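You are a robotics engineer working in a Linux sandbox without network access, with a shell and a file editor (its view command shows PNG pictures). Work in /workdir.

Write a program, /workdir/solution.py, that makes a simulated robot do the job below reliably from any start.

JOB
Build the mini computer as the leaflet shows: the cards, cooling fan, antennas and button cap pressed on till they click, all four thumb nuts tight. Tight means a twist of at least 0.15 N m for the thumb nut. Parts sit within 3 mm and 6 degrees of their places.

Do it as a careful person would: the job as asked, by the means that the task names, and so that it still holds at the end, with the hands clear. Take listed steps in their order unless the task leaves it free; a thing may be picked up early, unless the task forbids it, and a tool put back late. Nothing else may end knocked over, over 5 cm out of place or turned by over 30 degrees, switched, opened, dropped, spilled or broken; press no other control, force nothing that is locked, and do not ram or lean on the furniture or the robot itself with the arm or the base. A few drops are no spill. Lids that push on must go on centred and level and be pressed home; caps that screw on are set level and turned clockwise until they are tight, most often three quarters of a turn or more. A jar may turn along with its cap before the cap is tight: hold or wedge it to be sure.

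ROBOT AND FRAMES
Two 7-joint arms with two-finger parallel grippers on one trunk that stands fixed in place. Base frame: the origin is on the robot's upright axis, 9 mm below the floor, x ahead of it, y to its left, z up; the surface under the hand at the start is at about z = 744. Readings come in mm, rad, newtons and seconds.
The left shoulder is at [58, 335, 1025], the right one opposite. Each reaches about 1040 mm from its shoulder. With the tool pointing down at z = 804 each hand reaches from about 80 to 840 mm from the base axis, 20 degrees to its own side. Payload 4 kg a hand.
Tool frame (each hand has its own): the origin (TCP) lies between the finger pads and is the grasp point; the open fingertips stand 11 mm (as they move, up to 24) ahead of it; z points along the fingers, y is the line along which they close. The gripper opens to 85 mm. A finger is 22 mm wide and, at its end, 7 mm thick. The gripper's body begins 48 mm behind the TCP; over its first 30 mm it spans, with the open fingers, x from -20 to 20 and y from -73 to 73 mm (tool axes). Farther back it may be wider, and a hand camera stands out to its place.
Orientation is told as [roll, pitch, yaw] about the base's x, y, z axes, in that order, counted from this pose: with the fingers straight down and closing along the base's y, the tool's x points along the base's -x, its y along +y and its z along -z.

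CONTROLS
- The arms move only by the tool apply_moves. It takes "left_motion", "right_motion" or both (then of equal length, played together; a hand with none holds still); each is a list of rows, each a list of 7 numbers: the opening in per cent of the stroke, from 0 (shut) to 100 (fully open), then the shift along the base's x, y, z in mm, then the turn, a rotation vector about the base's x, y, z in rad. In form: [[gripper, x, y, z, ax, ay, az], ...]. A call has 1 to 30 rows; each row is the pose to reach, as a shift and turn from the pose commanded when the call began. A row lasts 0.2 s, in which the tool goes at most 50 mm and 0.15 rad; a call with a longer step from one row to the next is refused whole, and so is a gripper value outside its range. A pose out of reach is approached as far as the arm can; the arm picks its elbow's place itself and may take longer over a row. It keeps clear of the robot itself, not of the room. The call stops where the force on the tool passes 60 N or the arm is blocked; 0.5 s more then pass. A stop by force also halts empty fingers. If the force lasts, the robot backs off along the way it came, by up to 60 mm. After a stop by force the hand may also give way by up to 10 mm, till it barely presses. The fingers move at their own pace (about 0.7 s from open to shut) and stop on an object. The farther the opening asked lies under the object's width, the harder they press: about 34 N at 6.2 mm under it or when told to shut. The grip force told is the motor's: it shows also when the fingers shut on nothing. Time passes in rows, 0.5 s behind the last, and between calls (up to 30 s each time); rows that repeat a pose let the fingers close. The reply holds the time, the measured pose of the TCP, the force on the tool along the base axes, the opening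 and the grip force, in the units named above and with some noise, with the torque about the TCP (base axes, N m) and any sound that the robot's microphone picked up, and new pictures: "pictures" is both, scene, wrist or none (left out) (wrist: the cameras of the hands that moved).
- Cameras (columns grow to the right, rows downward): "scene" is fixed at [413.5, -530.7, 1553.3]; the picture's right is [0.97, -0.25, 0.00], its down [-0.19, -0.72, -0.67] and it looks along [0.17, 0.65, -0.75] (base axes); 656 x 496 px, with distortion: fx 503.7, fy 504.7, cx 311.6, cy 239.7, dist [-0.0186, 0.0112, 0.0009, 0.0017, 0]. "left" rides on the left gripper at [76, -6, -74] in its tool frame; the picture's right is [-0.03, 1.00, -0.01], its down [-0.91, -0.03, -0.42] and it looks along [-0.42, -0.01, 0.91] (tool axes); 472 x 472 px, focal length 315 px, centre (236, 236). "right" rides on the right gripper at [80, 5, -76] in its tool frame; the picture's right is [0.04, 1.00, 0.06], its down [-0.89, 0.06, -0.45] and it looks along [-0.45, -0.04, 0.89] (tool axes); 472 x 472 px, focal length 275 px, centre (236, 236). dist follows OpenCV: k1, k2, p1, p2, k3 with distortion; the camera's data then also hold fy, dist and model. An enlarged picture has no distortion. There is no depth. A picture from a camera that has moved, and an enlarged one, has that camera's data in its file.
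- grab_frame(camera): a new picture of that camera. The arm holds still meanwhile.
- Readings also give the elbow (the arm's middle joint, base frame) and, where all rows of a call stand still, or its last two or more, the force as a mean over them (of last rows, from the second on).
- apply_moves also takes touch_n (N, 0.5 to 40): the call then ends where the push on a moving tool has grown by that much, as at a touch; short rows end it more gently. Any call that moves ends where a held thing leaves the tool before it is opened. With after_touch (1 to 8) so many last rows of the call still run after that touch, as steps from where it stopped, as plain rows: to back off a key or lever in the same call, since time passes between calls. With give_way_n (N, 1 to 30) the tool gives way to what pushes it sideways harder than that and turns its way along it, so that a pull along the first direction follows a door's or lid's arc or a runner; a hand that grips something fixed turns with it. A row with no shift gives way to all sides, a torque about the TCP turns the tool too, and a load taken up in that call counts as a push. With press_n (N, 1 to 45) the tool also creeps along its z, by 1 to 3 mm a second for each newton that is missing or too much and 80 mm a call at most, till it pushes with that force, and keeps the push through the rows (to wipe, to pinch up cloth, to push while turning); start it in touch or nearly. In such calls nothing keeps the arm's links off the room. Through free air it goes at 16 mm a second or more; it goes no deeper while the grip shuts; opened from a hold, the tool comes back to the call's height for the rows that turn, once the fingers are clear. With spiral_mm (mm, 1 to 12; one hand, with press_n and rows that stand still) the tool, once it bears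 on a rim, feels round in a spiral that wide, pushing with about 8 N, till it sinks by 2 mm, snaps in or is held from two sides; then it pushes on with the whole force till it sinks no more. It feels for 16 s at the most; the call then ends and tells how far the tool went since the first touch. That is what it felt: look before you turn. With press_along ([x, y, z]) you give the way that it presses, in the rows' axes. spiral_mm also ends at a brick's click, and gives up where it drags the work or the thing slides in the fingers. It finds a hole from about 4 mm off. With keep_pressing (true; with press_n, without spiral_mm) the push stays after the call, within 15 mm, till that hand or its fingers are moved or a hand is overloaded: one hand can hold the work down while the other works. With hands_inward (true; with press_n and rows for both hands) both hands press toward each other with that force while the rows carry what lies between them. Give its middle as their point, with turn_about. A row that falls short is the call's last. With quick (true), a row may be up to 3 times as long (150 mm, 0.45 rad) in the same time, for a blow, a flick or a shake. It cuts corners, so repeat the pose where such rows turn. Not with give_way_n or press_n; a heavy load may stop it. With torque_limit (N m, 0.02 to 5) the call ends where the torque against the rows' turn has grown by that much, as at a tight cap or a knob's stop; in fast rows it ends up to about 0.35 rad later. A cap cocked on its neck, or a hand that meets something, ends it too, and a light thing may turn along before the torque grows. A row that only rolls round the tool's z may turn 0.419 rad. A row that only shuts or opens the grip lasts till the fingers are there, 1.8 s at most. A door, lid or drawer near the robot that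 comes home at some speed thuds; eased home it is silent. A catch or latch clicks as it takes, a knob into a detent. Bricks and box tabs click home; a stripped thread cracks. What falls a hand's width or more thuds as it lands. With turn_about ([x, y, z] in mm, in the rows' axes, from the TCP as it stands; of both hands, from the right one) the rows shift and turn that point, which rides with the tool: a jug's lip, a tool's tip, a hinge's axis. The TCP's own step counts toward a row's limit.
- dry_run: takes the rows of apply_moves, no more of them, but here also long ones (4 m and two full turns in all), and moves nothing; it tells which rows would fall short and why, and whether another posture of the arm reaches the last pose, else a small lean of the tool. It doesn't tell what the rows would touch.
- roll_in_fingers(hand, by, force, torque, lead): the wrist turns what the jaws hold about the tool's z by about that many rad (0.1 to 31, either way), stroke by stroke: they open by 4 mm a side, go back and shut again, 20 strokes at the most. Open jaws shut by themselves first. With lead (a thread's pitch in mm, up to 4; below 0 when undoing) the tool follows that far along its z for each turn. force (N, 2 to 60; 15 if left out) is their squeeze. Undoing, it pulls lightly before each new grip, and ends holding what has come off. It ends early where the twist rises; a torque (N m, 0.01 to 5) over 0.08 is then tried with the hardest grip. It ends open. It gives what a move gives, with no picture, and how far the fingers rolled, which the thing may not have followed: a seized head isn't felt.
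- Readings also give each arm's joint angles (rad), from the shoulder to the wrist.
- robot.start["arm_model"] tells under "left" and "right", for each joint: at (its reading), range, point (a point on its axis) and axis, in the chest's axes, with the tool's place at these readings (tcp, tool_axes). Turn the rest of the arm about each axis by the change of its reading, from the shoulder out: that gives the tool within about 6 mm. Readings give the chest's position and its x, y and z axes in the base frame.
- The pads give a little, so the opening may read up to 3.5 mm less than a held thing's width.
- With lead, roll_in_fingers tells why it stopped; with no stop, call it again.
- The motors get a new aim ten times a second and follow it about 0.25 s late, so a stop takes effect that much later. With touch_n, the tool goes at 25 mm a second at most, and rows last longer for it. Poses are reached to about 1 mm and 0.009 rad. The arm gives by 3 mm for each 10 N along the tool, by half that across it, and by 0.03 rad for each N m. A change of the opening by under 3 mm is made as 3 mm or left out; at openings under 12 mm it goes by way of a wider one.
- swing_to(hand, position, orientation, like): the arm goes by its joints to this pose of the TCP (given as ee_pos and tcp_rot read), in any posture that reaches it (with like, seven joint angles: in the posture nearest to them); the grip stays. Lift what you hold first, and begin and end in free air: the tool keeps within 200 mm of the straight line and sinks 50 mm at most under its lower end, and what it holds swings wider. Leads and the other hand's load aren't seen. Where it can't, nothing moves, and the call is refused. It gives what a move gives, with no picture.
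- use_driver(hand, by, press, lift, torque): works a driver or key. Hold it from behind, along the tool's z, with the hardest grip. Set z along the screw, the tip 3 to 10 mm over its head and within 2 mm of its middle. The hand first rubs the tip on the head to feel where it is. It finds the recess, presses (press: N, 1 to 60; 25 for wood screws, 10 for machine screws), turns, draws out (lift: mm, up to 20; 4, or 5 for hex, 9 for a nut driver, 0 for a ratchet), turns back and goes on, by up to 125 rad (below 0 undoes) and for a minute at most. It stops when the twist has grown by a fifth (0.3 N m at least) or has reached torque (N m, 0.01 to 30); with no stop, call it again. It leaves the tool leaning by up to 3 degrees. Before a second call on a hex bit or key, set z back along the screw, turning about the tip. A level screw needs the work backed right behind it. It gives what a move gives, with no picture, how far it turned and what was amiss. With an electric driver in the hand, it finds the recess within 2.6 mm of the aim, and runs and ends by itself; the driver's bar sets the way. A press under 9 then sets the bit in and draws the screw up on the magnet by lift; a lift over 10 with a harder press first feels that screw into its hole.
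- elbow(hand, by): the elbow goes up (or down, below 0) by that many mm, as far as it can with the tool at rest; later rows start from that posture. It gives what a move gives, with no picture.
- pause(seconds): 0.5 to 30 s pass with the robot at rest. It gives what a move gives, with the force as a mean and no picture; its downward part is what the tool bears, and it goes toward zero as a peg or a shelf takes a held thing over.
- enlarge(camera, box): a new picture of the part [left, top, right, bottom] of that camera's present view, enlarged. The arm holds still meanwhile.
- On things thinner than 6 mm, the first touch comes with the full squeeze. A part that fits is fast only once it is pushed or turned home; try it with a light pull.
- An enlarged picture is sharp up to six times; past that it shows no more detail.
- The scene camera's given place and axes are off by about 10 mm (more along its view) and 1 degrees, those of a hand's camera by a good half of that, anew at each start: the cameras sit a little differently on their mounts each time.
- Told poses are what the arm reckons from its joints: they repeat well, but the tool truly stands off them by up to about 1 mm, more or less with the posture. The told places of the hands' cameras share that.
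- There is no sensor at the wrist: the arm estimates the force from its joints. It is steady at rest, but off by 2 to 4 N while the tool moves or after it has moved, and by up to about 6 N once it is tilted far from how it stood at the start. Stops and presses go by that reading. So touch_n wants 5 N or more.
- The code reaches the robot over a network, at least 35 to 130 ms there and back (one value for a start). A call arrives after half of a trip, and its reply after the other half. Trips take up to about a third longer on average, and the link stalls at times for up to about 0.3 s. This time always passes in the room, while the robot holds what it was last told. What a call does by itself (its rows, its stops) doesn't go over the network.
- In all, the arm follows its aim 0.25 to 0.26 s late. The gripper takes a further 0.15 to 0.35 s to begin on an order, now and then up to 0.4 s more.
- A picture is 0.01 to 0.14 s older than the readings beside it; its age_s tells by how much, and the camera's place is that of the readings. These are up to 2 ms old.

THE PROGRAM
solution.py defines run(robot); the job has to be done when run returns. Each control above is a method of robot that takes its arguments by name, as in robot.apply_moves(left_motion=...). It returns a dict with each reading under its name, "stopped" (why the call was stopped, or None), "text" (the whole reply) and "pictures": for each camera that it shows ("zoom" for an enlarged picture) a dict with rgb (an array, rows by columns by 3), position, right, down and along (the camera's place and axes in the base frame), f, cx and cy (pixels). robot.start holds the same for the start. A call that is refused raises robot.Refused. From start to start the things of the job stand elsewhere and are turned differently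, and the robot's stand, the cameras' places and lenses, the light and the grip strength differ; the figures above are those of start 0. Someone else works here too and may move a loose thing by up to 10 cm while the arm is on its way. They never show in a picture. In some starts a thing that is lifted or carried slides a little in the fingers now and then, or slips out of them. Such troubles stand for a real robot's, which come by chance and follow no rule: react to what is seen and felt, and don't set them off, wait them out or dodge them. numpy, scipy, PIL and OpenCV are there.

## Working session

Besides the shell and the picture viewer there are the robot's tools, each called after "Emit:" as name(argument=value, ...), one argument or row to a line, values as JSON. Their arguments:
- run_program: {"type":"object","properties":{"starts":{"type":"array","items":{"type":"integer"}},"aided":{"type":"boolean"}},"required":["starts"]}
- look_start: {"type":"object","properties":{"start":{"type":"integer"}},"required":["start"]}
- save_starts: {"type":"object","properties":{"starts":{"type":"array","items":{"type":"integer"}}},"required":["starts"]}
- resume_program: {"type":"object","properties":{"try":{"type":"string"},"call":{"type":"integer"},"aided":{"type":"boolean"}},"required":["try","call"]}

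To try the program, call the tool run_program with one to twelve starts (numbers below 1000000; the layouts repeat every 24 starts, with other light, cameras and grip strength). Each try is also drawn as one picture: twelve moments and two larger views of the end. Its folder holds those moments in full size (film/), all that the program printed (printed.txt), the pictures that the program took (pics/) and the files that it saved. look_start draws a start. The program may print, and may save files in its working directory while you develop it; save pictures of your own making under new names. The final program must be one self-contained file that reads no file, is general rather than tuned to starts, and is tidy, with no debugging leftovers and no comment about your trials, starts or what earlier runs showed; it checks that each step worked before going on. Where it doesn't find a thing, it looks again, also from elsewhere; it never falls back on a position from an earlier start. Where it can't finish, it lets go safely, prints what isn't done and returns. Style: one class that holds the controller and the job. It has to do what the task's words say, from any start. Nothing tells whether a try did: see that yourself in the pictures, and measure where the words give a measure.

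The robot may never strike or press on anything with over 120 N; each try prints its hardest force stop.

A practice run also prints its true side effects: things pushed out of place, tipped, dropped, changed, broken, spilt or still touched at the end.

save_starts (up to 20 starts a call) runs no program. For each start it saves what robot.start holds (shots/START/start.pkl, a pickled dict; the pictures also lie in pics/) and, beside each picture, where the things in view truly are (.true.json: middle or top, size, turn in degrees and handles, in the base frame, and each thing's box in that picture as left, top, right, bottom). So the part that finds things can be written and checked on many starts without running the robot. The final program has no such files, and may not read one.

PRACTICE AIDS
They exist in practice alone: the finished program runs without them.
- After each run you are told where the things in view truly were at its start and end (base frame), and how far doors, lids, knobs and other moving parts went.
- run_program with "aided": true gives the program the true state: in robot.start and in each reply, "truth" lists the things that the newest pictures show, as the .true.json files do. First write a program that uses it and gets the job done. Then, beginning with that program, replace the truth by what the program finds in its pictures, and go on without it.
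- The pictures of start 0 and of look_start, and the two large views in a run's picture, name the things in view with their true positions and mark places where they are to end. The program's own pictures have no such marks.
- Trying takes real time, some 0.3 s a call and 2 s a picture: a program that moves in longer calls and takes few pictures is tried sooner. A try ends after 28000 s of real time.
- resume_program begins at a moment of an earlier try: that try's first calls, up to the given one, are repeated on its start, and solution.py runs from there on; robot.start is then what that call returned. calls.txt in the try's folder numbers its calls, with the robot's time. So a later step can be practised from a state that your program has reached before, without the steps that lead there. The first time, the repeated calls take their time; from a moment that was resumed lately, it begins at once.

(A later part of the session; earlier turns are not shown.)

Emit:
run_program(
  starts=[4,9,11,16],
  aided=true,
)

```text
start 4: the program crashed; ended at 120 s after 54 calls; force stops 0; side effects: none; picture: runs/019_start4/film.png
truly, at the start (base frame, mm): base plate middle [573.0, 159.0, 770.0], turned 178.0 degrees; main board middle [815.0, 324.0, 739.0], turned 86.0 degrees; processor middle [631.0, -238.0, 748.0], turned 129.0 degrees; heat sink middle [581.0, 353.0, 742.0], turned 80.0 degrees; top plate middle [370.0, 260.0, 739.0], turned -78.0 degrees; spacer middle [491.0, -24.0, 753.0], turned -148.0 degrees; spacer middle [669.0, -387.0, 753.0], turned -37.0 degrees; spacer middle [456.0, -162.0, 753.0], turned -143.0 degrees; spacer middle [899.0, -259.0, 753.0], turned 15.0 degrees; memory stick middle [656.0, -49.0, 753.0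], turned -74.0 degrees; memory stick middle [666.0, -85.0, 753.0], turned -74.0 degrees; storage card middle [677.0, -121.0, 753.0], turned -74.0 degrees; network card middle [591.0, -106.0, 753.0], turned -74.0 degrees; cooling fan middle [735.0, 525.0, 735.0], turned 22.0 degrees; thumb nut middle [503.0, 12.0, 735.0], turned -3.0 degrees; thumb nut middle [732.0, 35.0, 735.0], turned 90.0 degrees
truly, at the end (base frame, mm): base plate middle [573.0, 159.0, 770.0], turned 178.0 degrees; main board middle [815.0, 324.0, 739.0], turned 86.0 degrees; processor middle [631.0, -238.0, 748.0], turned 129.0 degrees; heat sink middle [581.0, 353.0, 742.0], turned 80.0 degrees; top plate middle [370.0, 260.0, 739.0], turned -78.0 degrees; spacer middle [491.0, -24.0, 753.0], turned -148.0 degrees; spacer middle [669.0, -387.0, 753.0], turned -37.0 degrees; spacer middle [456.0, -162.0, 753.0], turned -143.0 degrees; spacer middle [899.0, -259.0, 753.0], turned 15.0 degrees; memory stick middle [656.0, -49.0, 753.0], turned -74.0 degrees; memory stick middle [666.0, -85.0, 753.0], turned -74.0 degrees; storage card middle [677.0, -121.0, 753.0], turned -74.0 degrees; network card middle [591.0, -106.0, 753.0], turned -74.0 degrees; cooling fan middle [735.0, 525.0, 735.0], turned 22.0 degrees; thumb nut middle [503.0, 12.0, 735.0], turned -3.0 degrees; thumb nut middle [732.0, 35.0, 735.0], turned 90.0 degrees
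Traceback (most recent call last):
  File "solution.py", line 1465, in run
    b=ComputerBuilder(robot); b.last=3; b.withdraw=lambda:0; b.build()
                                                             ~~~~~~~^^
  File "solution.py", line 1409, in build
    self.snapshot("base")  #DEV
    ~~~~~~~~~~~~~^^^^^^^^
  File "solution.py", line 1449, in snapshot
    pickle.dump(d, open(f"state_{self.calls:04d}.pkl", "wb")); self.log("=====", name)  #DEV
    ~~~~~~~~~~~^^^^^^^^^^^^^^^^^^^^^^^^^^^^^^^^^^^^^^^^^^^^^^
AttributeError: Can't get local object 'run.<locals>.<lambda>'

start 9: the program ran to its end; ended at 100 s after 38 calls; force stops 0; side effects: none; picture: runs/019_start9/film.png
truly, at the start (base frame, mm): base plate middle [605.0, -54.0, 778.0], turned -73.0 degrees; main board middle [369.0, 98.0, 749.0], turned -4.0 degrees; processor middle [688.0, -327.0, 757.0], turned -82.0 degrees; heat sink middle [636.0, 225.0, 751.0], turned 134.0 degrees; top plate middle [865.0, 216.0, 748.0], turned -175.0 degrees; spacer middle [751.0, -78.0, 761.0], turned -27.0 degrees; spacer middle [507.0, -320.0, 761.0], turned 135.0 degrees; spacer middle [829.0, -75.0, 761.0], turned -127.0 degrees; spacer middle [547.0, -304.0, 761.0], turned 116.0 degrees; memory stick middle [727.0, -151.0, 762.0], turned -78.0 degrees; memory stick middle [735.0, -186.0, 762.0], turned -78.0 degrees; storage card middle [742.0, -220.0, 762.0], turned -78.0 degrees; network card middle [663.0, -201.0, 762.0], turned -78.0 degrees; cooling fan middle [452.0, -76.0, 745.0], turned 173.0 degrees; thumb nut middle [481.0, 33.0, 745.0], turned -174.0 degrees; thumb nut middle [544.0, -210.0, 745.0], turned 106.0 degrees
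truly, at the end (base frame, mm): base plate middle [605.0, -54.0, 778.0], turned -73.0 degrees; main board middle [369.0, 98.0, 749.0], turned -4.0 degrees; processor middle [688.0, -327.0, 757.0], turned -82.0 degrees; heat sink middle [636.0, 225.0, 751.0], turned 134.0 degrees; top plate middle [865.0, 216.0, 748.0], turned -175.0 degrees; spacer middle [751.0, -78.0, 761.0], turned -27.0 degrees; spacer middle [507.0, -320.0, 761.0], turned 135.0 degrees; spacer middle [829.0, -75.0, 761.0], turned -127.0 degrees; spacer middle [547.0, -304.0, 761.0], turned 116.0 degrees; memory stick middle [727.0, -151.0, 762.0], turned -78.0 degrees; memory stick middle [735.0, -186.0, 762.0], turned -78.0 degrees; storage card middle [742.0, -220.0, 762.0], turned -78.0 degrees; network card middle [663.0, -201.0, 762.0], turned -78.0 degrees; thumb nut middle [675.0, 347.0, 745.0], turned 57.0 degrees; thumb nut middle [411.0, -394.0, 745.0], turned -91.0 degrees; antenna middle [779.0, -347.0, 785.0], turned -48.0 degrees
Stopped: stopped in row 14 (left hand): the arm was blocked (upper arm on something outside); the commanded pose is now the measured one.  Not done: main board, processor, memory stick.

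start 11: the program crashed; ended at 128 s after 55 calls; force stops 0; side effects: none; picture: runs/019_start11/film.png
truly, at the start (base frame, mm): base plate middle [442.0, 0.0, 778.0], turned 98.0 degrees; main board middle [758.0, 267.0, 747.0], turned -167.0 degrees; processor middle [625.0, -240.0, 755.0], turned -111.0 degrees; heat sink middle [567.0, 487.0, 750.0], turned 35.0 degrees; top plate middle [544.0, 234.0, 746.0], turned -83.0 degrees; spacer middle [865.0, -361.0, 760.0], turned -118.0 degrees; spacer middle [549.0, -155.0, 760.0], turned -38.0 degrees; spacer middle [600.0, -307.0, 768.0], turned -65.0 degrees; spacer middle [554.0, -430.0, 760.0], turned -115.0 degrees; memory stick middle [701.0, -72.0, 760.0], turned -89.0 degrees; memory stick middle [702.0, -110.0, 760.0], turned -89.0 degrees; storage card middle [702.0, -147.0, 760.0], turned -89.0 degrees; network card middle [623.0, -111.0, 760.0], turned -89.0 degrees; cooling fan middle [795.0, 430.0, 743.0], turned 15.0 degrees; thumb nut middle [610.0, -4.0, 743.0], turned 49.0 degrees; thumb nut middle [732.0, -428.0, 743.0], turned -97.0 degrees
truly, at the end (base frame, mm): base plate middle [442.0, 0.0, 778.0], turned 98.0 degrees; main board middle [758.0, 267.0, 747.0], turned -167.0 degrees; processor middle [625.0, -240.0, 755.0], turned -111.0 degrees; heat sink middle [567.0, 487.0, 750.0], turned 35.0 degrees; top plate middle [544.0, 234.0, 746.0], turned -83.0 degrees; spacer middle [865.0, -361.0, 760.0], turned -118.0 degrees; spacer middle [549.0, -155.0, 760.0], turned -38.0 degrees; spacer middle [600.0, -307.0, 768.0], turned -65.0 degrees; spacer middle [554.0, -430.0, 760.0], turned -115.0 degrees; memory stick middle [701.0, -72.0, 760.0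], turned -89.0 degrees; memory stick middle [702.0, -110.0, 760.0], turned -89.0 degrees; storage card middle [702.0, -147.0, 760.0], turned -89.0 degrees; network card middle [623.0, -111.0, 760.0], turned -89.0 degrees; cooling fan middle [795.0, 430.0, 743.0], turned 15.0 degrees; thumb nut middle [610.0, -4.0, 743.0], turned 49.0 degrees; thumb nut middle [732.0, -428.0, 743.0], turned -97.0 degrees
Traceback (most recent call last):
  File "solution.py", line 1465, in run
    b=ComputerBuilder(robot); b.last=3; b.withdraw=lambda:0; b.build()
                                                             ~~~~~~~^^
  File "solution.py", line 1409, in build
    self.snapshot("base")  #DEV
    ~~~~~~~~~~~~~^^^^^^^^
  File "solution.py", line 1449, in snapshot
    pickle.dump(d, open(f"state_{self.calls:04d}.pkl", "wb")); self.log("=====", name)  #DEV
    ~~~~~~~~~~~^^^^^^^^^^^^^^^^^^^^^^^^^^^^^^^^^^^^^^^^^^^^^^
AttributeError: Can't get local object 'run.<locals>.<lambda>'

start 16: the program crashed; ended at 127 s after 54 calls; force stops 0; side effects: none; picture: runs/019_start16/film.png
truly, at the start (base frame, mm): base plate middle [464.0, 11.0, 778.0], turned -29.0 degrees; main board middle [612.0, 268.0, 746.0], turned -93.0 degrees; processor middle [629.0, -377.0, 755.0], turned 95.0 degrees; heat sink middle [732.0, 410.0, 749.0], turned -120.0 degrees; top plate middle [826.0, 224.0, 746.0], turned 5.0 degrees; spacer middle [785.0, 85.0, 760.0], turned -141.0 degrees; spacer middle [715.0, 6.0, 760.0], turned -2.0 degrees; spacer middle [542.0, -183.0, 760.0], turned -94.0 degrees; spacer middle [510.0, -387.0, 760.0], turned 147.0 degrees; memory stick middle [707.0, -199.0, 760.0], turned -89.0 degrees; memory stick middle [707.0, -237.0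, 760.0], turned -89.0 degrees; storage card middle [708.0, -275.0, 760.0], turned -89.0 degrees; network card middle [627.0, -238.0, 760.0], turned -89.0 degrees; cooling fan middle [475.0, 223.0, 742.0], turned -134.0 degrees; thumb nut middle [666.0, -8.0, 742.0], turned 31.0 degrees; thumb nut middle [663.0, -63.0, 742.0], turned -29.0 degrees
truly, at the end (base frame, mm): base plate middle [464.0, 11.0, 778.0], turned -29.0 degrees; main board middle [612.0, 268.0, 746.0], turned -93.0 degrees; processor middle [629.0, -377.0, 755.0], turned 95.0 degrees; heat sink middle [732.0, 410.0, 749.0], turned -120.0 degrees; top plate middle [826.0, 224.0, 746.0], turned 5.0 degrees; spacer middle [785.0, 85.0, 760.0], turned -141.0 degrees; spacer middle [715.0, 6.0, 760.0], turned -2.0 degrees; spacer middle [542.0, -183.0, 760.0], turned -94.0 degrees; spacer middle [510.0, -387.0, 760.0], turned 147.0 degrees; memory stick middle [707.0, -199.0, 760.0], turned -89.0 degrees; memory stick middle [707.0, -237.0, 760.0], turned -89.0 degrees; storage card middle [708.0, -275.0, 760.0], turned -89.0 degrees; network card middle [627.0, -238.0, 760.0], turned -89.0 degrees; cooling fan middle [475.0, 223.0, 742.0], turned -134.0 degrees; thumb nut middle [666.0, -8.0, 742.0], turned 31.0 degrees; thumb nut middle [663.0, -63.0, 742.0], turned -29.0 degrees
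Traceback (most recent call last):
  File "solution.py", line 1465, in run
    b=ComputerBuilder(robot); b.last=3; b.withdraw=lambda:0; b.build()
                                                             ~~~~~~~^^
  File "solution.py", line 1409, in build
    self.snapshot("base")  #DEV
    ~~~~~~~~~~~~~^^^^^^^^
  File "solution.py", line 1449, in snapshot
    pickle.dump(d, open(f"state_{self.calls:04d}.pkl", "wb")); self.log("=====", name)  #DEV
    ~~~~~~~~~~~^^^^^^^^^^^^^^^^^^^^^^^^^^^^^^^^^^^^^^^^^^^^^^
AttributeError: Can't get local object 'run.<locals>.<lambda>'
```

```bash
cd /workdir && wc -l src/*.py && cat src/a_head.py src/b_shapes.py
```

```text
   69 src/a_head.py
  192 src/b_shapes.py
  244 src/c_vision.py
  166 src/d_arm.py
  206 src/e_control.py
  136 src/f_survey.py
  148 src/g_handle.py
  264 src/h_job.py
   27 src/y_dev.py
    4 src/z_run.py
 1456 total
"""Builds the mini computer of the leaflet with two arms.

Each part has a small solid model.  The hand cameras are calibrated on the base
plate, the parts are found by fitting their models' outlines to the pictures, and
every part is measured again in the fingers, over its seat, before it goes in.
Lengths are in mm, angles in rad; poses are 4 x 4 matrices in the base frame.
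"""
from itertools import product
from types import SimpleNamespace as Record

import cv2
import numpy as np
from scipy.spatial.distance import cdist
from scipy.spatial.transform import Rotation

# ---------------------------------------------------------------- geometry

X, Y, Z = np.eye(3)
PI = np.pi
FINGERS_DOWN = np.diag([-1.0, 1.0, -1.0])
SIGNS = [(1, 1), (-1, 1), (-1, -1), (1, -1)]
inv, norm = np.linalg.inv, np.linalg.norm


def turn(vector):
    return Rotation.from_rotvec(vector).as_matrix()


def turn_of(matrix):
    return Rotation.from_matrix(matrix[:3, :3]).as_rotvec()


def frame(position=(0, 0, 0), axes=np.eye(3)):
    pose = np.eye(4)
    pose[:3, :3], pose[:3, 3] = axes, position
    return pose


def at(pose, points):
    return np.asarray(points) @ pose[:3, :3].T + pose[:3, 3]


def moved(pose, shift=(0, 0, 0), twist=(0, 0, 0), about=None):
    """The pose turned about a point (its own origin if none is given), then shifted."""
    about = pose[:3, 3] if about is None else about
    axes = turn(twist)
    return frame(about - axes @ about + shift, axes) @ pose


def unit(vectors):
    return vectors / (norm(vectors, axis=-1, keepdims=True) + 1e-12)


def dot(a, b):
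    return (a * b).sum(-1)


def wrap(angle, period=2 * PI):
    return (angle + period / 2) % period - period / 2


def heading(vector):
    return np.arctan2(vector[1], vector[0])


def steps(half, step):
    count = int(half / step + 1e-6)
    return step * np.arange(-count, count + 1)


# ---------------------------------------------------------------- models of the things

# A paint is the mix of log(red, green, blue) that is larger inside an outline than outside.
PAINTS = {"white": (1, 0, 0), "dark": (-.3, -.4, -.3), "red": (1, -1, 0), "blue": (0, -1, 1),
          "yellow": (.8, .2, -1), "green": (-.25, 1, -.75), "cloth": (-1.5, .5, 1), "steel": (.5, .3, .2)}
MIXES = np.array(list(PAINTS.values()), np.float32)
STEEL = list(PAINTS).index("steel")  # mirrors the room, so it may be lighter or darker


def block(paint, x, y, length, width, z0, z1, fillet=0.0, form="box"):
    """One piece of a model.  Without height it is a marking; without paint it is only an obstacle."""
    return Record(paint=paint, centre=np.array([x, y, (z0 + z1) / 2]), fillet=fillet, form=form,
                  half=np.array([length, width, z1 - z0]) / 2)


def rod(paint, x, y, diameter, z0, z1, fillet=0.0, form="rod"):
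    return block(paint, x, y, diameter, diameter, z0, z1, fillet, form)


POSTS = [(74 * i, 59 * j) for i, j in SIGNS]
STUDS = [(-35, 56), (35, 56)]
STEM = (40, -30)
SOCKET = -12


def card(paint, length):
    return [block(paint, 0, 0, 4.8, length - 4.1, 9, 31.2, 0.4), block(None, 0, 0, 1.6, length, 0, 30)]


def posts():
    return [piece for x, y in POSTS for piece in (
        rod(None, x, y, 11, 12, 17), rod("steel", x, y, 5.7, 17, 79, form="shaft"), rod("steel", x, y, 3.9, 81.2, 81.2))]


MODELS = {
    "base plate": [block("white", 0, 0, 172, 142, 0, 12.5, 3.5)] + posts(),
    "posts": posts(),
    "main board": [block(None, 0, 0, 164, 134, 0, 1.8), block("green", 0, 0, 164, 134, 1.8, 1.8),
                   block("red", 37, 0, 8.3, 76, 1.8, 8.4), block("red", 61, 0, 8.3, 76, 1.8, 8.4),
                   block("blue", -64, 0, 8.3, 68, 1.8, 8.4), block("yellow", SOCKET, -51, 52, 8.3, 1.8, 8.4),
                   block("dark", SOCKET, 0, 41, 41, 1.8, 5.3), block("steel", SOCKET, 56, 51.5, 21.5, 1.8, 20)]
    + [rod("green", x, y, 7.4, 1.8, 1.8, form="hole") for x, y in POSTS]
    + [block(None, 39, y, 23.5, 5.5, 1.8, 10) for y in (-56, 56)]
    + [block("dark", SOCKET + 27.2 * i, 21 * j, 3.4, 6, 1.8, 13.2) for i, j in SIGNS]
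    + [block("dark", SOCKET + 21 * i, 27.2 * j, 6, 3.4, 1.8, 13.2) for i, j in SIGNS],
    "top plate": [block(None, 0, 0, 172, 142, 0, 3), block("white", 0, 0, 172, 142, 3, 3),
                  block(None, SOCKET, 0, 50, 54, 3, 19), rod("dark", *STEM, 5.7, 3, 9.1)]
    + [rod("white", x, y, 7.2, 3, 3, form="hole") for x, y in POSTS]
    + [rod("yellow", x, y, 5.6, 3, 11) for x, y in STUDS]
    + [block("dark", SOCKET, 5.7 * (k - 3.5), 39.9, 2.26, 19.1, 19.1) for k in range(8)],
    "processor": [block("green", 0, 0, 34, 34, 0, 2), block(None, 0, 0, 30, 30, 2, 4.9),
                  block("white", 0, 0, 29.3, 29.3, 5, 5)],
    "memory stick": card("red", 68),
    "storage card": card("blue", 60),
    "network card": card("yellow", 44),
    "heat sink": [block("yellow", 0, 0, 50, 50, 0, 20)] + [rod(None, 20 * i, 20 * j, 3.4, 20, 26) for i, j in SIGNS],
    "cooling fan": [block("dark", 0, 0, 49.8, 49.8, 0, 12)]
    + [rod("dark", 20 * i, 20 * j, 4.65, 12.1, 12.1) for i, j in SIGNS],
    "spacer": [rod("dark", 0, 0, 14, 0, 46), rod("dark", 0, 0, 7, 46.1, 46.1)],
    "thumb nut": [rod("yellow", 0, 0, 22.15, 0, 11.9), rod("dark", 0, 0, 6.6, 12, 12)],
    "antenna": [rod("dark", 0, 0, 12.1, 0, 27, 0.4), rod("dark", 0, 0, 9, 32, 50, form="shaft"),
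                rod("dark", 0, 0, 8.3, 50, 68, form="shaft"), rod("dark", 0, 0, 7.65, 68, 80.3, 2.2)],
    "button cap": [rod("green", 0, 0, 17.9, 0, 11.8, 0.6)],
    "tray": [block("dark", 0, 0, 260, 154, 0, 8, 1)],
    "leaflet": [block("white", 143, 0, 286, 400, 0, 0), block(None, 150, 0, 310, 430, -100, 0)],
    "table": [block("cloth", 0, 0, 800, 1200, 0, 0)],
    "surroundings": [block("cloth", 0, 0, 300, 300, 0, 0)],
    "parked hand": [rod(None, 0, 0, 230, -25, 420)],
    "walls": [block(None, 600, 0, 400, 3000, 0, 1500), block(None, 0, 800, 3000, 400, 0, 1500)],
}

# How many turns about its upright axis leave a thing looking the same; those not named are round.
FOLDS = {"base plate": 2, "main board": 1, "top plate": 1, "processor": 4, "memory stick": 2, "storage card": 2,
         "network card": 2, "heat sink": 4, "cooling fan": 4, "tray": 2}
# What there is to find, in the order in which it is best told apart.
STOCK = {"main board": 1, "top plate": 1, "base plate": 1, "tray": 1, "heat sink": 1, "cooling fan": 1,
         "memory stick": 2, "storage card": 1, "network card": 1, "processor": 1, "spacer": 4, "antenna": 2,
         "thumb nut": 4, "button cap": 1}
CARDS = ("memory stick", "storage card", "network card")
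ON_TRAY = (*CARDS, "processor")


def rim(piece, step):
    """Points round a piece's level outline, inside its fillet, with their outward normals."""
    hx, hy = piece.half[:2] - piece.fillet
    if piece.form != "box":
        angles = np.linspace(0, 2 * PI, max(12, int(2 * PI * hx / step)), endpoint=False)
        out = np.c_[np.cos(angles), np.sin(angles), 0 * angles]
        return zip(hx * out, -out if piece.form == "hole" else out)
    return [(sign * depth * out + t * along, sign * out)
            for out, along, depth, span in ((X, Y, hx, hy), (Y, X, hy, hx)) for sign in (1, -1)
            for t in spread(span, step)]


def spread(half, step):
    count = max(1, round(2 * half / step))
    return half * ((2 * np.arange(count) + 1) / count - 1)


def build(pieces):
    """Samples a model's edges: place, direction, the two faces that meet there, fillet, paint, piece."""
    solids = [p for p in pieces if p.half[2] > 0]
    low = np.min([p.centre - p.half for p in pieces], 0)
    high = np.max([p.centre + p.half for p in pieces], 0)
    step = 0.8 + max(norm(p.half) for p in pieces) / 35
    rows = []
    for piece in (p for p in pieces if p.paint):
        hx, hy, hz = piece.half - piece.fillet
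        edges = []
        if piece.half[2] == 0:
            edges += [(p, np.cross(Z, out), Z, out, 1) for p, out in rim(piece, step)]
        elif piece.form != "shaft":
            no_foot = piece.paint in ("white", "steel") or piece.centre[2] - piece.half[2] > 3.5
            edges += [(p + hz * up, np.cross(Z, out), up, out, 0)
                      for up in ([Z] if no_foot else [Z, -Z]) for p, out in rim(piece, step)]
        if piece.half[2] > 1.6 and piece.form == "box":
            edges += [((i * hx, j * hy, z), Z, i * X, j * Y, 0) for i, j in SIGNS for z in spread(hz, step)]
        elif piece.half[2] > 1.6:
            edges += [(z * Z, sign * Z, 0 * Z, 0 * Z, 2) for sign in (1, -1) for z in spread(hz, step)]
        owner = next((k for k, solid in enumerate(solids) if solid is piece), -1)
        rows += [(*(piece.centre + p), *along, *a, *b, sort, piece.half[0] if sort == 2 else piece.fillet,
                  list(PAINTS).index(piece.paint), owner,
                  [q is piece for q in pieces].index(True))  #DEV
                 for p, along, a, b, sort in edges]
    return Record(edges=np.array(rows), low=low, high=high, **solids_of(solids))


def solids_of(pieces):
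    return dict(centres=np.array([p.centre for p in pieces]).reshape(-1, 3),
                halves=np.array([p.half for p in pieces]).reshape(-1, 3),
                rounds=np.array([p.form != "box" for p in pieces], bool))


SHAPES = {kind: build(pieces) for kind, pieces in MODELS.items()}


def thing(kind, pose, scale):
    return Record(kind=kind, shape=SHAPES[kind], pose=pose, scale=scale, seat=None)


def posed(part, pose, **more):
    return Record(**{**vars(part), "pose": pose, **more})


def spot(part, point):
    """Where a point of a part's model is in the base frame."""
    return at(part.pose, np.asarray(point, float) * part.scale)


def middle(part):
    return spot(part, (part.shape.low + part.shape.high) / 2)


def radius(part):
    return part.scale * norm(part.shape.high - part.shape.low) / 2


def corners(part):
    return spot(part, list(product(*zip(part.shape.low, part.shape.high))))


def top(part):
    return corners(part)[:, 2].max()


def apart(part, same):
    """How far apart two poses of a part are, at its farthest corner."""
    return norm(corners(part) - corners(same), axis=1).max()


def is_width(opening, width):
    """Whether fingers that have shut to this opening can be holding a thing of that width."""
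    return max(width - 4, width / 2.5) < opening < width + 3.5


def tip_ahead(opening):
    """How far the fingertips stand ahead of the TCP."""
    return 24.4 - 0.00236 * (opening - 10) ** 2


def fingers(tool, opening):
    """The two fingers as a thing that hides what is behind it."""
    tip, side = tip_ahead(opening), opening / 2
    pieces = [piece for sign in (1, -1) for piece in (
        block(None, 0, sign * (side + 4), 23.5, 8.6, tip - 38, tip + .7),
        block(None, 0, sign * (side + 11), 17, 8, tip - 42, tip - 5),
        block(None, 0, sign * (side + 16), 32, 39, tip - 58, tip - 37),
        block(None, 0, sign * 40, 42, 80, -100, tip - 50))]
    shape = Record(low=np.array([-21, -80, -100]), high=np.array([21, 80, 25]), **solids_of(pieces))
    return Record(kind="fingers", shape=shape, pose=tool, scale=1.0)
```

```bash
cd /workdir && cat src/c_vision.py src/d_arm.py
```

```text
# ---------------------------------------------------------------- fitting models to pictures

def project(view, points):
    """Array columns and rows of points in a picture, and their depths."""
    local = (points - view.pose[:3, 3]) @ view.pose[:3, :3]
    depth = np.maximum(local[..., 2], 1.0)
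    return local[..., :2] * (view.f / depth)[..., None] + view.centre - 0.5, depth


def in_picture(view, pixels, margin=3):
    return ((pixels > margin) & (pixels < np.array(view.rgb.shape[1::-1]) - 1 - margin)).all(-1)


def crossings(part, points, eye):
    """For each point and each piece of the part: does the piece lie between the point and the eye?"""
    back = inv(part.pose)
    local = at(back, points) / part.scale
    ray = (at(back, eye) / part.scale - local + 1e-9)[:, None]
    start, half = local[:, None] - part.shape.centres, part.shape.halves
    a, b = (-half - start) / ray, (half - start) / ray
    enter, leave = np.maximum(np.minimum(a, b).max(2), 0), np.minimum(np.maximum(a, b).min(2), 1)
    nearest = np.clip(-dot(start[..., :2], ray[..., :2]) / dot(ray[..., :2], ray[..., :2]), enter, leave)
    beside = norm(start[..., :2] + nearest[..., None] * ray[..., :2], axis=2) > half[:, 0]
    return (enter < leave) & ~(beside & part.shape.rounds)


def hidden(view, points, others):
    eye = view.pose[:3, 3]
    covered = np.zeros(len(points), bool)
    rays = unit(points - eye)
    for other in others:
        near = norm(np.cross(rays, middle(other) - eye), axis=1) < radius(other)
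        if near.any():
            covered[near] |= crossings(other, points[near], eye).any(1)
    return covered


def outline(view, part, others=(), margin=3):
    """The part's edges that the picture should show: places, directions, outward normals, paints."""
    edges, axes, eye = part.shape.edges, part.pose[:3, :3].T, view.pose[:3, 3]
    points = spot(part, edges[:, :3])
    along, a, b, sort = edges[:, 3:6] @ axes, edges[:, 6:9] @ axes, edges[:, 9:12] @ axes, edges[:, 12]
    sight = unit(eye - points)
    out = unit(np.cross(along, sight))
    out[dot(out, np.where(sort[:, None] == 1, b, a + b)) < 0] *= -1
    points = points + out * edges[:, 13:14] * part.scale
    seen = np.select([sort == 0, sort == 1], [dot(a, sight) * dot(b, sight) < 0, dot(a, sight) > 0.25], True)
    seen &= (abs(dot(along, sight)) < 0.97) & in_picture(view, project(view, points)[0], margin)
    index = np.flatnonzero(seen)
    beside = points[index] + 0.3 * (out[index] + sight[index])
    own = crossings(part, beside, eye) & (np.arange(len(part.shape.centres)) != edges[index, 15:16])
    index = index[~own.any(1) & ~hidden(view, beside + sight[index], others)]
    return Record(points=points[index], along=along[index], out=out[index], paint=edges[index, 14].astype(int),
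                  index=index,  #DEV
                  pixel=project(view, points[index])[1] / view.f)


def blocked(view):
    """A coarse mask of where the fingers, and what they hold, are in the way."""
    if "mask" not in view.cache:
        rows, columns = np.mgrid[2:view.rgb.shape[0]:4, 2:view.rgb.shape[1]:4]
        rays = np.c_[(np.c_[columns.ravel(), rows.ravel()] - view.centre) / view.f, np.ones(rows.size)]
        view.cache["mask"] = hidden(view, at(view.pose, 500 * rays), view.blockers).reshape(rows.shape)
    return view.cache["mask"]


def slopes(view, paint, shrink):
    """Directions in which a paint fades, in the picture shrunk by a factor; weak ones are shorter than 1."""
    if (paint, shrink) not in view.cache:
        rows, columns = (side // shrink for side in view.rgb.shape[:2])
        small, mask = (cv2.resize(image.astype(np.float32), (columns, rows), interpolation=cv2.INTER_AREA)
                       for image in (view.rgb[:rows * shrink, :columns * shrink], blocked(view)))
        level = np.log(cv2.GaussianBlur(small, (0, 0), 0.8) + 10) @ MIXES[paint]
        slope = 1e-6 - np.dstack([cv2.Sobel(level, -1, 1, 0), cv2.Sobel(level, -1, 0, 1)]) / 8
        slope *= (mask < 0.3)[..., None] / (norm(slope, axis=2, keepdims=True) + 0.04)
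        view.cache[paint, shrink] = np.pad(slope, ((1, 1), (1, 1), (0, 0)))
    return view.cache[paint, shrink]


def likeness(views, part, shifts, step, others=()):
    """How well the part's outline matches the pictures at each of the shifts, from 0 to 1."""
    total, count, most = np.zeros(len(shifts)), np.zeros(len(shifts)), 16
    for view in views:
        pixel, depth = project(view, middle(part))
        slack = abs(shifts).max() + radius(part)
        if depth < 40 or not in_picture(view, pixel, -slack * view.f / depth):
            continue
        edge = outline(view, part, others, margin=-np.inf)
        shrink = int(np.clip(round(step * view.f / depth), 1, 24))
        keep = np.arange(0, len(edge.points), 1 + len(edge.points) // 160)
        most = max(most, len(keep))
        for paint in np.unique(edge.paint[keep]):
            some = keep[edge.paint[keep] == paint]
            points, field = edge.points[some], slopes(view, paint, shrink)
            normals = unit((edge.out[some] @ view.pose[:3, :3])[:, :2]).astype(np.float32)
            local = ((points - view.pose[:3, 3]) @ view.pose[:3, :3]).astype(np.float32).T[:, :, None] \
                + (shifts @ view.pose[:3, :3]).astype(np.float32).T[:, None]
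            zoom = float(view.f / shrink) / np.maximum(local[2], 1)
            column, row = (np.clip(local[k] * zoom + float(view.centre[k] / shrink + 1), 0, field.shape[1 - k] - 1)
                           .astype(np.int32) for k in (0, 1))
            slope = field.reshape(-1, 2).take(row * field.shape[1] + column, axis=0)
            match = slope[..., 0] * normals[:, :1] + slope[..., 1] * normals[:, 1:]
            total += (match ** 2 if paint == STEEL else np.maximum(match, 0) ** 2).sum(0)
            count += (match != 0).sum(0)
    return total / np.maximum(count, 0.7 * most)


def matches(views, part, reach, step, swing=0.0, others=(), axes=np.eye(3), count=1):
    """The best separate matches among shifts along the first two axes and turns about the third."""
    shifts = np.array(list(product(steps(reach, step), repeat=2))) @ axes[:2]
    poses = [moved(part.pose, twist=angle * axes[2], about=middle(part))
             for angle in steps(swing, 1.5 * step / radius(part))]
    scores = np.array([likeness(views, posed(part, pose), shifts, step, others) for pose in poses])
    found = []
    for _ in range(count):
        angle, shift = np.unravel_index(scores.argmax(), scores.shape)
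        found.append(posed(part, moved(poses[angle], shifts[shift]), score=scores.max()))
        scores[:, norm(shifts - shifts[shift], axis=1) < 5 * step] = 0
    return found


def search(views, part, reach, step, swing=0.0, others=(), axes=np.eye(3)):
    """The best match near the part's pose, narrowed down to about a millimetre."""
    while True:
        part = matches(views, part, reach, step, swing, others, axes)[0]
        if step < 1.6:
            return part
        reach, step, swing = 1.3 * step, step / 2.5, min(swing, 2 * step / radius(part))


def edge_offsets(view, part, reach, others):
    """Adds to the outline where the picture has edges near it (mm outward) and how much each looks the part."""
    edge = outline(view, part, [*view.blockers, *others], margin=6)
    if not len(edge.points):
        edge.offsets = edge.weights = np.zeros((0, 4))
        return edge
    pitch = np.maximum(0.8 * edge.pixel, reach / 16)[:, None]
    across = (pitch * np.arange(-19, 20))[:, :, None, None] * edge.out[:, None, None]
    along = (pitch * np.arange(-2, 3) * 1.2)[:, None, :, None] * edge.along[:, None, None]
    pixels = project(view, edge.points[:, None, None] + across + along)[0].reshape(len(pitch), -1, 2)
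    colours = cv2.remap(view.rgb, pixels.astype(np.float32), None, cv2.INTER_LINEAR, borderMode=cv2.BORDER_REPLICATE)
    colours = colours.reshape(len(pitch), 39, 5, 3).mean(2)
    slope = norm(colours[:, 2:] - colours[:, :-2], axis=2)
    before, here, after = slope[:, :-2], slope[:, 1:-1], slope[:, 2:]
    logs = np.log(colours + 10)
    fall = logs[:, :-4] - logs[:, 4:]
    contrast = np.where(edge.paint[:, None] == STEEL, abs(fall).mean(2), dot(fall, MIXES[edge.paint][:, None]))
    offsets = pitch * (np.arange(-17, 18) + 0.5 * (after - before) / np.maximum(2 * here - before - after, 1e-6))
    peak = (here >= before) & (here > after) & (here > 3) & (abs(offsets) < np.maximum(reach, 3 * pitch))
    weights = peak * np.clip((contrast - 0.04) / (abs(contrast) + 0.15), 0, 1)
    best = np.argsort(-weights, axis=1)[:, :4]
    edge.weights = np.take_along_axis(weights, best, 1)
    edge.offsets = np.where(edge.weights > 0, np.take_along_axis(offsets, best, 1), 1e3)
    return edge


def joined(edges):
    return Record(**{key: np.concatenate([vars(edge)[key] for edge in edges]) for key in vars(edges[0])})


def solve(edge, jacobian, reach, freedom, so_far):
    """The change of parameters that lays the outline on the picture's edges; freedom is their prior spread."""
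    noise = 0.08 + 0.35 * edge.pixel
    prior = 1 / np.maximum(freedom, 1e-7) ** 2
    change = np.zeros(len(freedom))
    for width in reach * 0.6 * 0.72 ** np.arange(9):
        misses = edge.offsets - (jacobian @ change)[:, None]
        belief = edge.weights * np.exp(-0.5 * (misses / np.maximum(width, 1.5 * noise)[:, None]) ** 2)
        belief /= belief.sum(1, keepdims=True) + 0.1
        trust = 0.15 / noise ** 2
        normal = (jacobian.T * (trust * belief.sum(1))) @ jacobian + np.diag(prior)
        pull = jacobian.T @ (trust * dot(belief, misses)) - prior * (so_far + change)
        change += np.linalg.solve(normal, pull)
    misses = edge.offsets - (jacobian @ change)[:, None]
    edge.found = ((abs(misses) < 0.15 + 2 * noise[:, None]) & (edge.weights > 0.12)).any(1)
    edge.miss = np.take_along_axis(misses, abs(misses).argmin(1)[:, None], 1)[:, 0]  #DEV
    edge.normal = normal  #DEV
    return change


def fit(views, part, freedom, reach=3.0, others=(), axes=np.eye(3)):
    """Refines a part's pose.  freedom: how far it may shift along and turn about the axes.

    The result's quality is the share of its outline that the pictures confirm."""
    freedom, so_far = np.asarray(freedom, float), np.zeros(6)
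    for width in (reach, max(reach / 2.5, 1.0), 0.8):
        edge = joined([edge_offsets(view, part, width, others) for view in views])
        lever = np.cross(edge.points - middle(part), edge.out)
        change = solve(edge, np.c_[edge.out @ axes.T, lever @ axes.T], width, freedom, so_far)
        so_far += change
        part = posed(part, moved(part.pose, change[:3] @ axes, change[3:] @ axes, middle(part)))
    part.quality = edge.found.sum() / max(len(edge.found), 14)
    part.edge = edge  #DEV
    return part


def doubt(view, part, others, points):
    """How uncertain, in mm, a fit to this picture would leave the level position of points on the part."""
    edge = outline(view, part, [*view.blockers, *others], margin=8)
    rows = np.c_[edge.out[:, :2], np.cross(edge.points - middle(part), edge.out)[:, 2]] / edge.pixel[:, None]
    covariance = inv(rows.T @ rows + np.diag([0.01, 0.01, 100]))
    levers = [np.c_[np.eye(2), np.cross(Z, point - middle(part))[:2]] for point in points]
    return max(np.trace(lever @ covariance @ lever.T) for lever in levers) ** 0.5


def adjust(views, parts, corrections):
    """Finds the errors of the cameras' mounts, the level that the parts lie on, their poses and their common scale."""
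    sightings = []
    for view, (number, part) in product(views, enumerate(parts)):
        if in_picture(view, project(view, middle(part))[0], 20):
            seen = fit([view], search([view], part, 30, 5, 0.1), (8, 8, 30, .02, .02, .05), 7)
            if seen.quality > 0.55:
                edge = edge_offsets(view, seen, 0.8, ())
                edge.offsets += dot(edge.points - view.pose[:3, 3], edge.out)[:, None]
                sightings.append((view, number, edge, at(inv(seen.pose), edge.points) / seen.scale,
                                  edge.out @ view.pose[:3, :3]))
    freedom = np.array([6, 6, 8, .012, .012, .012] * 2 + [20, 0.05] + [30, 30, 0.1] * len(parts))
    for reach in (40, 15, 5, 3):
        edges, rows = [], []
        for view, number, edge, model, sides in sightings:
            camera, part = view.told @ corrections[view.hand], parts[number]
            local, out = at(inv(camera), spot(part, model)), sides @ camera[:3, :3].T
            lever = spot(part, model) - part.pose[:3, 3]
            edges.append(Record(offsets=edge.offsets - dot(local, sides)[:, None], weights=edge.weights,
                                pixel=edge.pixel + 0.6))
            rows.append(np.zeros((len(model), len(freedom))))
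            first = 6 * list(corrections).index(view.hand)
            rows[-1][:, first:first + 6] = -np.c_[sides, np.cross(local, sides)]
            rows[-1][:, 12:14] = np.c_[out[:, 2], dot(lever, out)]
            rows[-1][:, 14 + 3 * number:17 + 3 * number] = np.c_[out[:, :2], np.cross(lever, out)[:, 2]]
        so_far = np.zeros(len(freedom))
        so_far[:12] = np.ravel([(c[:3, 3], turn_of(c)) for c in corrections.values()])
        edge = joined(edges)
        change = solve(edge, np.concatenate(rows), reach, freedom, so_far)
        for hand, error in zip(corrections, change[:12].reshape(2, 6)):
            corrections[hand] = corrections[hand] @ frame(error[:3], turn(error[3:]))
        for part, (x, y, yaw) in zip(parts, change[14:].reshape(-1, 3)):
            part.pose, part.scale = moved(part.pose, (x, y, change[12]), yaw * Z), part.scale * (1 + change[13])
    for view in views:
        view.pose = view.told @ corrections[view.hand]
    adjust.info = (len(sightings), np.median(abs(edge.miss)))  #DEV
    return edge.found.mean()


# ---------------------------------------------------------------- the arms' reach and outline

HANDS = {"left": 1, "right": -1}
UPPER_ARM, FOREARM, WRIST_TO_TCP = 420.8, 314.4, 309.5
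STRETCH = 731  # the farthest that a wrist is sent from its shoulder
WIDE_OPEN = 85
SLACK, RELEASE = 9, 5  # how much wider than a part the fingers open to take it and to let it go
OTHER = {"left": "right", "right": "left"}


def tool_pose(position, yaw, lean=(0, 0, 0)):
    """A tool that points down, turned by yaw and then tipped by the level rotation vector lean."""
    return frame(position, turn(lean) @ turn(yaw * Z) @ FINGERS_DOWN)


def yaw_and_lean(tool):
    axis = np.cross(-Z, tool[:3, 2])
    lean = unit(axis) * np.arctan2(norm(axis), -tool[2, 2])
    return heading(turn(-lean) @ -tool[:3, 0]), lean


def posture(shoulder, tool):
    """How an arm with its elbow up stands at a tool pose: its stretch, the wrist's bend, swing and roll."""
    wrist = at(tool, -WRIST_TO_TCP * Z)
    stretch = norm(wrist - shoulder)
    ahead = (wrist - shoulder) / stretch
    side = unit(np.cross(Z, ahead))
    run = min((stretch ** 2 + UPPER_ARM ** 2 - FOREARM ** 2) / (2 * stretch), UPPER_ARM)
    elbow = shoulder + run * ahead + np.sqrt(UPPER_ARM ** 2 - run ** 2) * np.cross(ahead, side)
    forearm = unit(wrist - elbow)
    hinge = np.cross(forearm, tool[:3, 2])
    hinge = unit(hinge * np.sign(hinge @ side) + 0.02 * side)
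    return Record(wrist=wrist, elbow=elbow, stretch=stretch, azimuth=heading(ahead),
                  bend=np.arccos(np.clip(forearm @ tool[:3, 2], -1, 1)), swing=np.arccos(min(hinge @ side, 1)),
                  roll=np.arctan2(-hinge @ tool[:3, 0], -hinge @ tool[:3, 1]))


def pulled_in(shoulder, tool, stretch=STRETCH):
    """The pose, shifted level toward the shoulder as far as it has to be for the arm to reach it."""
    arm = at(tool, -WRIST_TO_TCP * Z) - shoulder
    excess = norm(arm[:2]) - np.sqrt(max(stretch ** 2 - arm[2] ** 2, 0))
    return moved(tool, -max(excess, 0) * unit(arm * (1, 1, 0)))


def hand_balls(opening):
    """Balls (x, y, z, radius) in the tool frame that fill the fingers, the gripper, its cameras and the wrist."""
    tip, side = tip_ahead(opening), opening / 2
    finger = [(x, side + 3.7, tip - z, 4) for x in (-7.5, -2.5, 2.5, 7.5) for z in (3.8, 9, 15, 21, 27, 33)]
    finger += [(x, side + 9, tip - z, 5) for x in (-3, 3) for z in (11, 19, 27, 35)]
    finger += [(x, side + y, tip - z, 9) for x in (-7, 7) for y, z in ((6, 44), (16, 45), (25, 51))]
    finger += [(x, (1 - t) * (side + 24) + t * (54 + side / 10), tip - 52 - t * (30 + side / 2), 11)
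               for x in (-9, 9) for t in (0.33, 0.67, 1)]
    finger += [(x, side / 2 + 9, tip - z, 12) for x in (-9, 9) for z in (54, 68)]
    finger += [(0, 18, -68, 21), (0, 22, -92, 22), (62, 28, -153, 25)]
    body = [(80, 0, -94, 25), (52, 0, -112, 14), (-42, 0, -96, 22), (-42, 0, -114, 22), (62, 0, -153, 25)]
    body += [(0, 0, z, 46) for z in (-125, -160, -200, -240, -280, -315)]
    finger = np.array(finger)
    return np.r_[finger, finger * (1, -1, 1, 1), body]


def part_balls(part):
    """Balls in the base frame that mark the outline of a part."""
    points = [centre + half * corner for centre, half in zip(part.shape.centres, part.shape.halves)
              for corner in product(*(np.linspace(-1, 1, 1 + int(np.ceil(h / 6))) for h in half))]
    points = np.array(points)
    if part.shape.rounds.all():
        points[:, :2] = unit(points[:, :2]) * abs(points[:, :2]).max(1, keepdims=True)
    return np.c_[spot(part, points), np.zeros(len(points))]


def placed_balls(pose, balls):
    return np.c_[at(pose, balls[:, :3]), balls[:, 3]]


def distances(part, points):
    """Signed distances of points from a part's surface."""
    offset = abs(at(inv(part.pose), points)[:, None] / part.scale - part.shape.centres)
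    beyond = offset - part.shape.halves
    rounds = part.shape.rounds
    beyond[:, rounds, 0] = norm(offset[:, rounds, :2], axis=2) - part.shape.halves[rounds, 0]
    beyond[:, rounds, 1] = -1e3
    return (norm(np.maximum(beyond, 0), axis=2) + np.minimum(beyond.max(2), 0)).min(1) * part.scale


def clearance(balls, things, enough=40.0):
    least = enough
    for other in things:
        near = norm(balls[:, :3] - middle(other), axis=1) - balls[:, 3] < radius(other) + least
        if near.any():
            least = min(least, (distances(other, balls[near, :3]) - balls[near, 3]).min())
    return least


def gap_between(balls, more):
    return (cdist(balls[:, :3], more[:, :3]) - balls[:, 3:] - more[:, 3]).min()


# ---------------------------------------------------------------- holds and seats

def square_holds(z, width):
    return [(0, 0, z, width, 0), (0, 0, z, width, PI / 2)]


def round_holds(z, width):
    return [(0, 0, z, width, k * PI / 6) for k in range(6)]


# Where the fingers take a part: x, y, height of the fingertips, width, direction of closing.  The best comes first.
HOLDS = {
    "base plate": [(x, y, 40, 5.7, heading((x, y))) for x, y in POSTS],
    "main board": [(SOCKET, 56, 4.5, 21.5, PI / 2), (SOCKET, 56, 4.5, 51.5, 0), (49, 0, 3.2, 32.3, 0)],
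    "top plate": [(SOCKET, 0, 5.5, 50, 0), (SOCKET + 8, 0, 5.5, 54, PI / 2)],
    "processor": square_holds(-1.5, 34),
    "memory stick": [(0, 0, 14, 4.8, 0)], "storage card": [(0, 0, 14, 4.8, 0)], "network card": [(0, 0, 14, 4.8, 0)],
    "heat sink": square_holds(7, 50), "cooling fan": square_holds(2.5, 49.8),
    "spacer": round_holds(24, 14), "thumb nut": round_holds(2.5, 22.1),
    "antenna": round_holds(32, 9), "button cap": round_holds(2.5, 17.9),
}


def leaflet_step(kind, on, place, entry, fixing=None, yaw=0.0, short=0.0):
    """A part's seat on another one.  It is let go `short` above the seat, `entry` below where it meets its guide."""
    return Record(kind=kind, on=on, place=np.add(place, short * Z), entry=entry, fixing=fixing, yaw=yaw, short=short)


LEAFLET = [
    leaflet_step("main board", "base plate", (0, 0, 18.2), 63),
    leaflet_step("processor", "main board", (SOCKET, 0, 3), 3, "settle", short=3.8),
    *(leaflet_step("memory stick", "main board", (x, 0, 2.5), 6, "click") for x in (37, 61)),
    leaflet_step("network card", "main board", (SOCKET, -51, 2.5), 6, "click", PI / 2),
    leaflet_step("storage card", "main board", (-64, 0, 2.5), 6, "click"),
    leaflet_step("heat sink", "main board", (SOCKET, 0, 8.2), 5),
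    leaflet_step("cooling fan", "heat sink", (0, 0, 20), 6, "click"),
    *(leaflet_step("spacer", "base plate", (*post, 20), 61) for post in POSTS),
    leaflet_step("top plate", "base plate", (0, 0, 66), 15),
    *(leaflet_step("thumb nut", "base plate", (*POSTS[k], 69), 5, "thread", short=7) for k in (0, 2, 1, 3)),
    leaflet_step("button cap", "top plate", (*STEM, 3), 6, "click"),
    *(leaflet_step("antenna", "top plate", (*stud, 3), 8, "click") for stud in STUDS),
]
TIGHT = 0.3  # N m; twice what is asked for, since the wrist's reading of it is rough
BRACING_POINTS = [(72, 0, 3), (-72, 0, 3), (0, -56, 3), (0, 56, 3)]


def hold_pose(part, hold, flip, tilt):
    """The tool's pose for a hold, turned about the part's upright axis by flip and about the closing line by tilt."""
    x, y, z, width, direction = hold
    closing = turn((direction + flip) * Z) @ X
    pad = part.scale * np.array([x, y, z]) + 11 * (np.cos(tilt) + abs(np.sin(tilt))) * Z
    return part.pose @ tool_pose(pad, direction + flip - PI / 2, tilt * closing) @ frame((11 - tip_ahead(width * part.scale)) * Z)


def touching(point, axes):
    """The tool's pose at which the lowest edge of the shut fingertips is on a point."""
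    tips = np.array([(10 * i, 6 * j, tip_ahead(0)) for i, j in SIGNS]) @ axes.T
    return frame(point - tips[tips[:, 2] < tips[:, 2].min() + 0.8].mean(0), axes)


def likenesses(kind, pose):
    """The poses in which a part looks and fits the same."""
    folds = FOLDS.get(kind, 12)
    return [pose @ frame(axes=turn(2 * PI * k / folds * Z)) for k in range(folds)]


def level(pose):
    return frame(pose[:3, 3], turn(heading(pose[:3, 0]) * Z))
```

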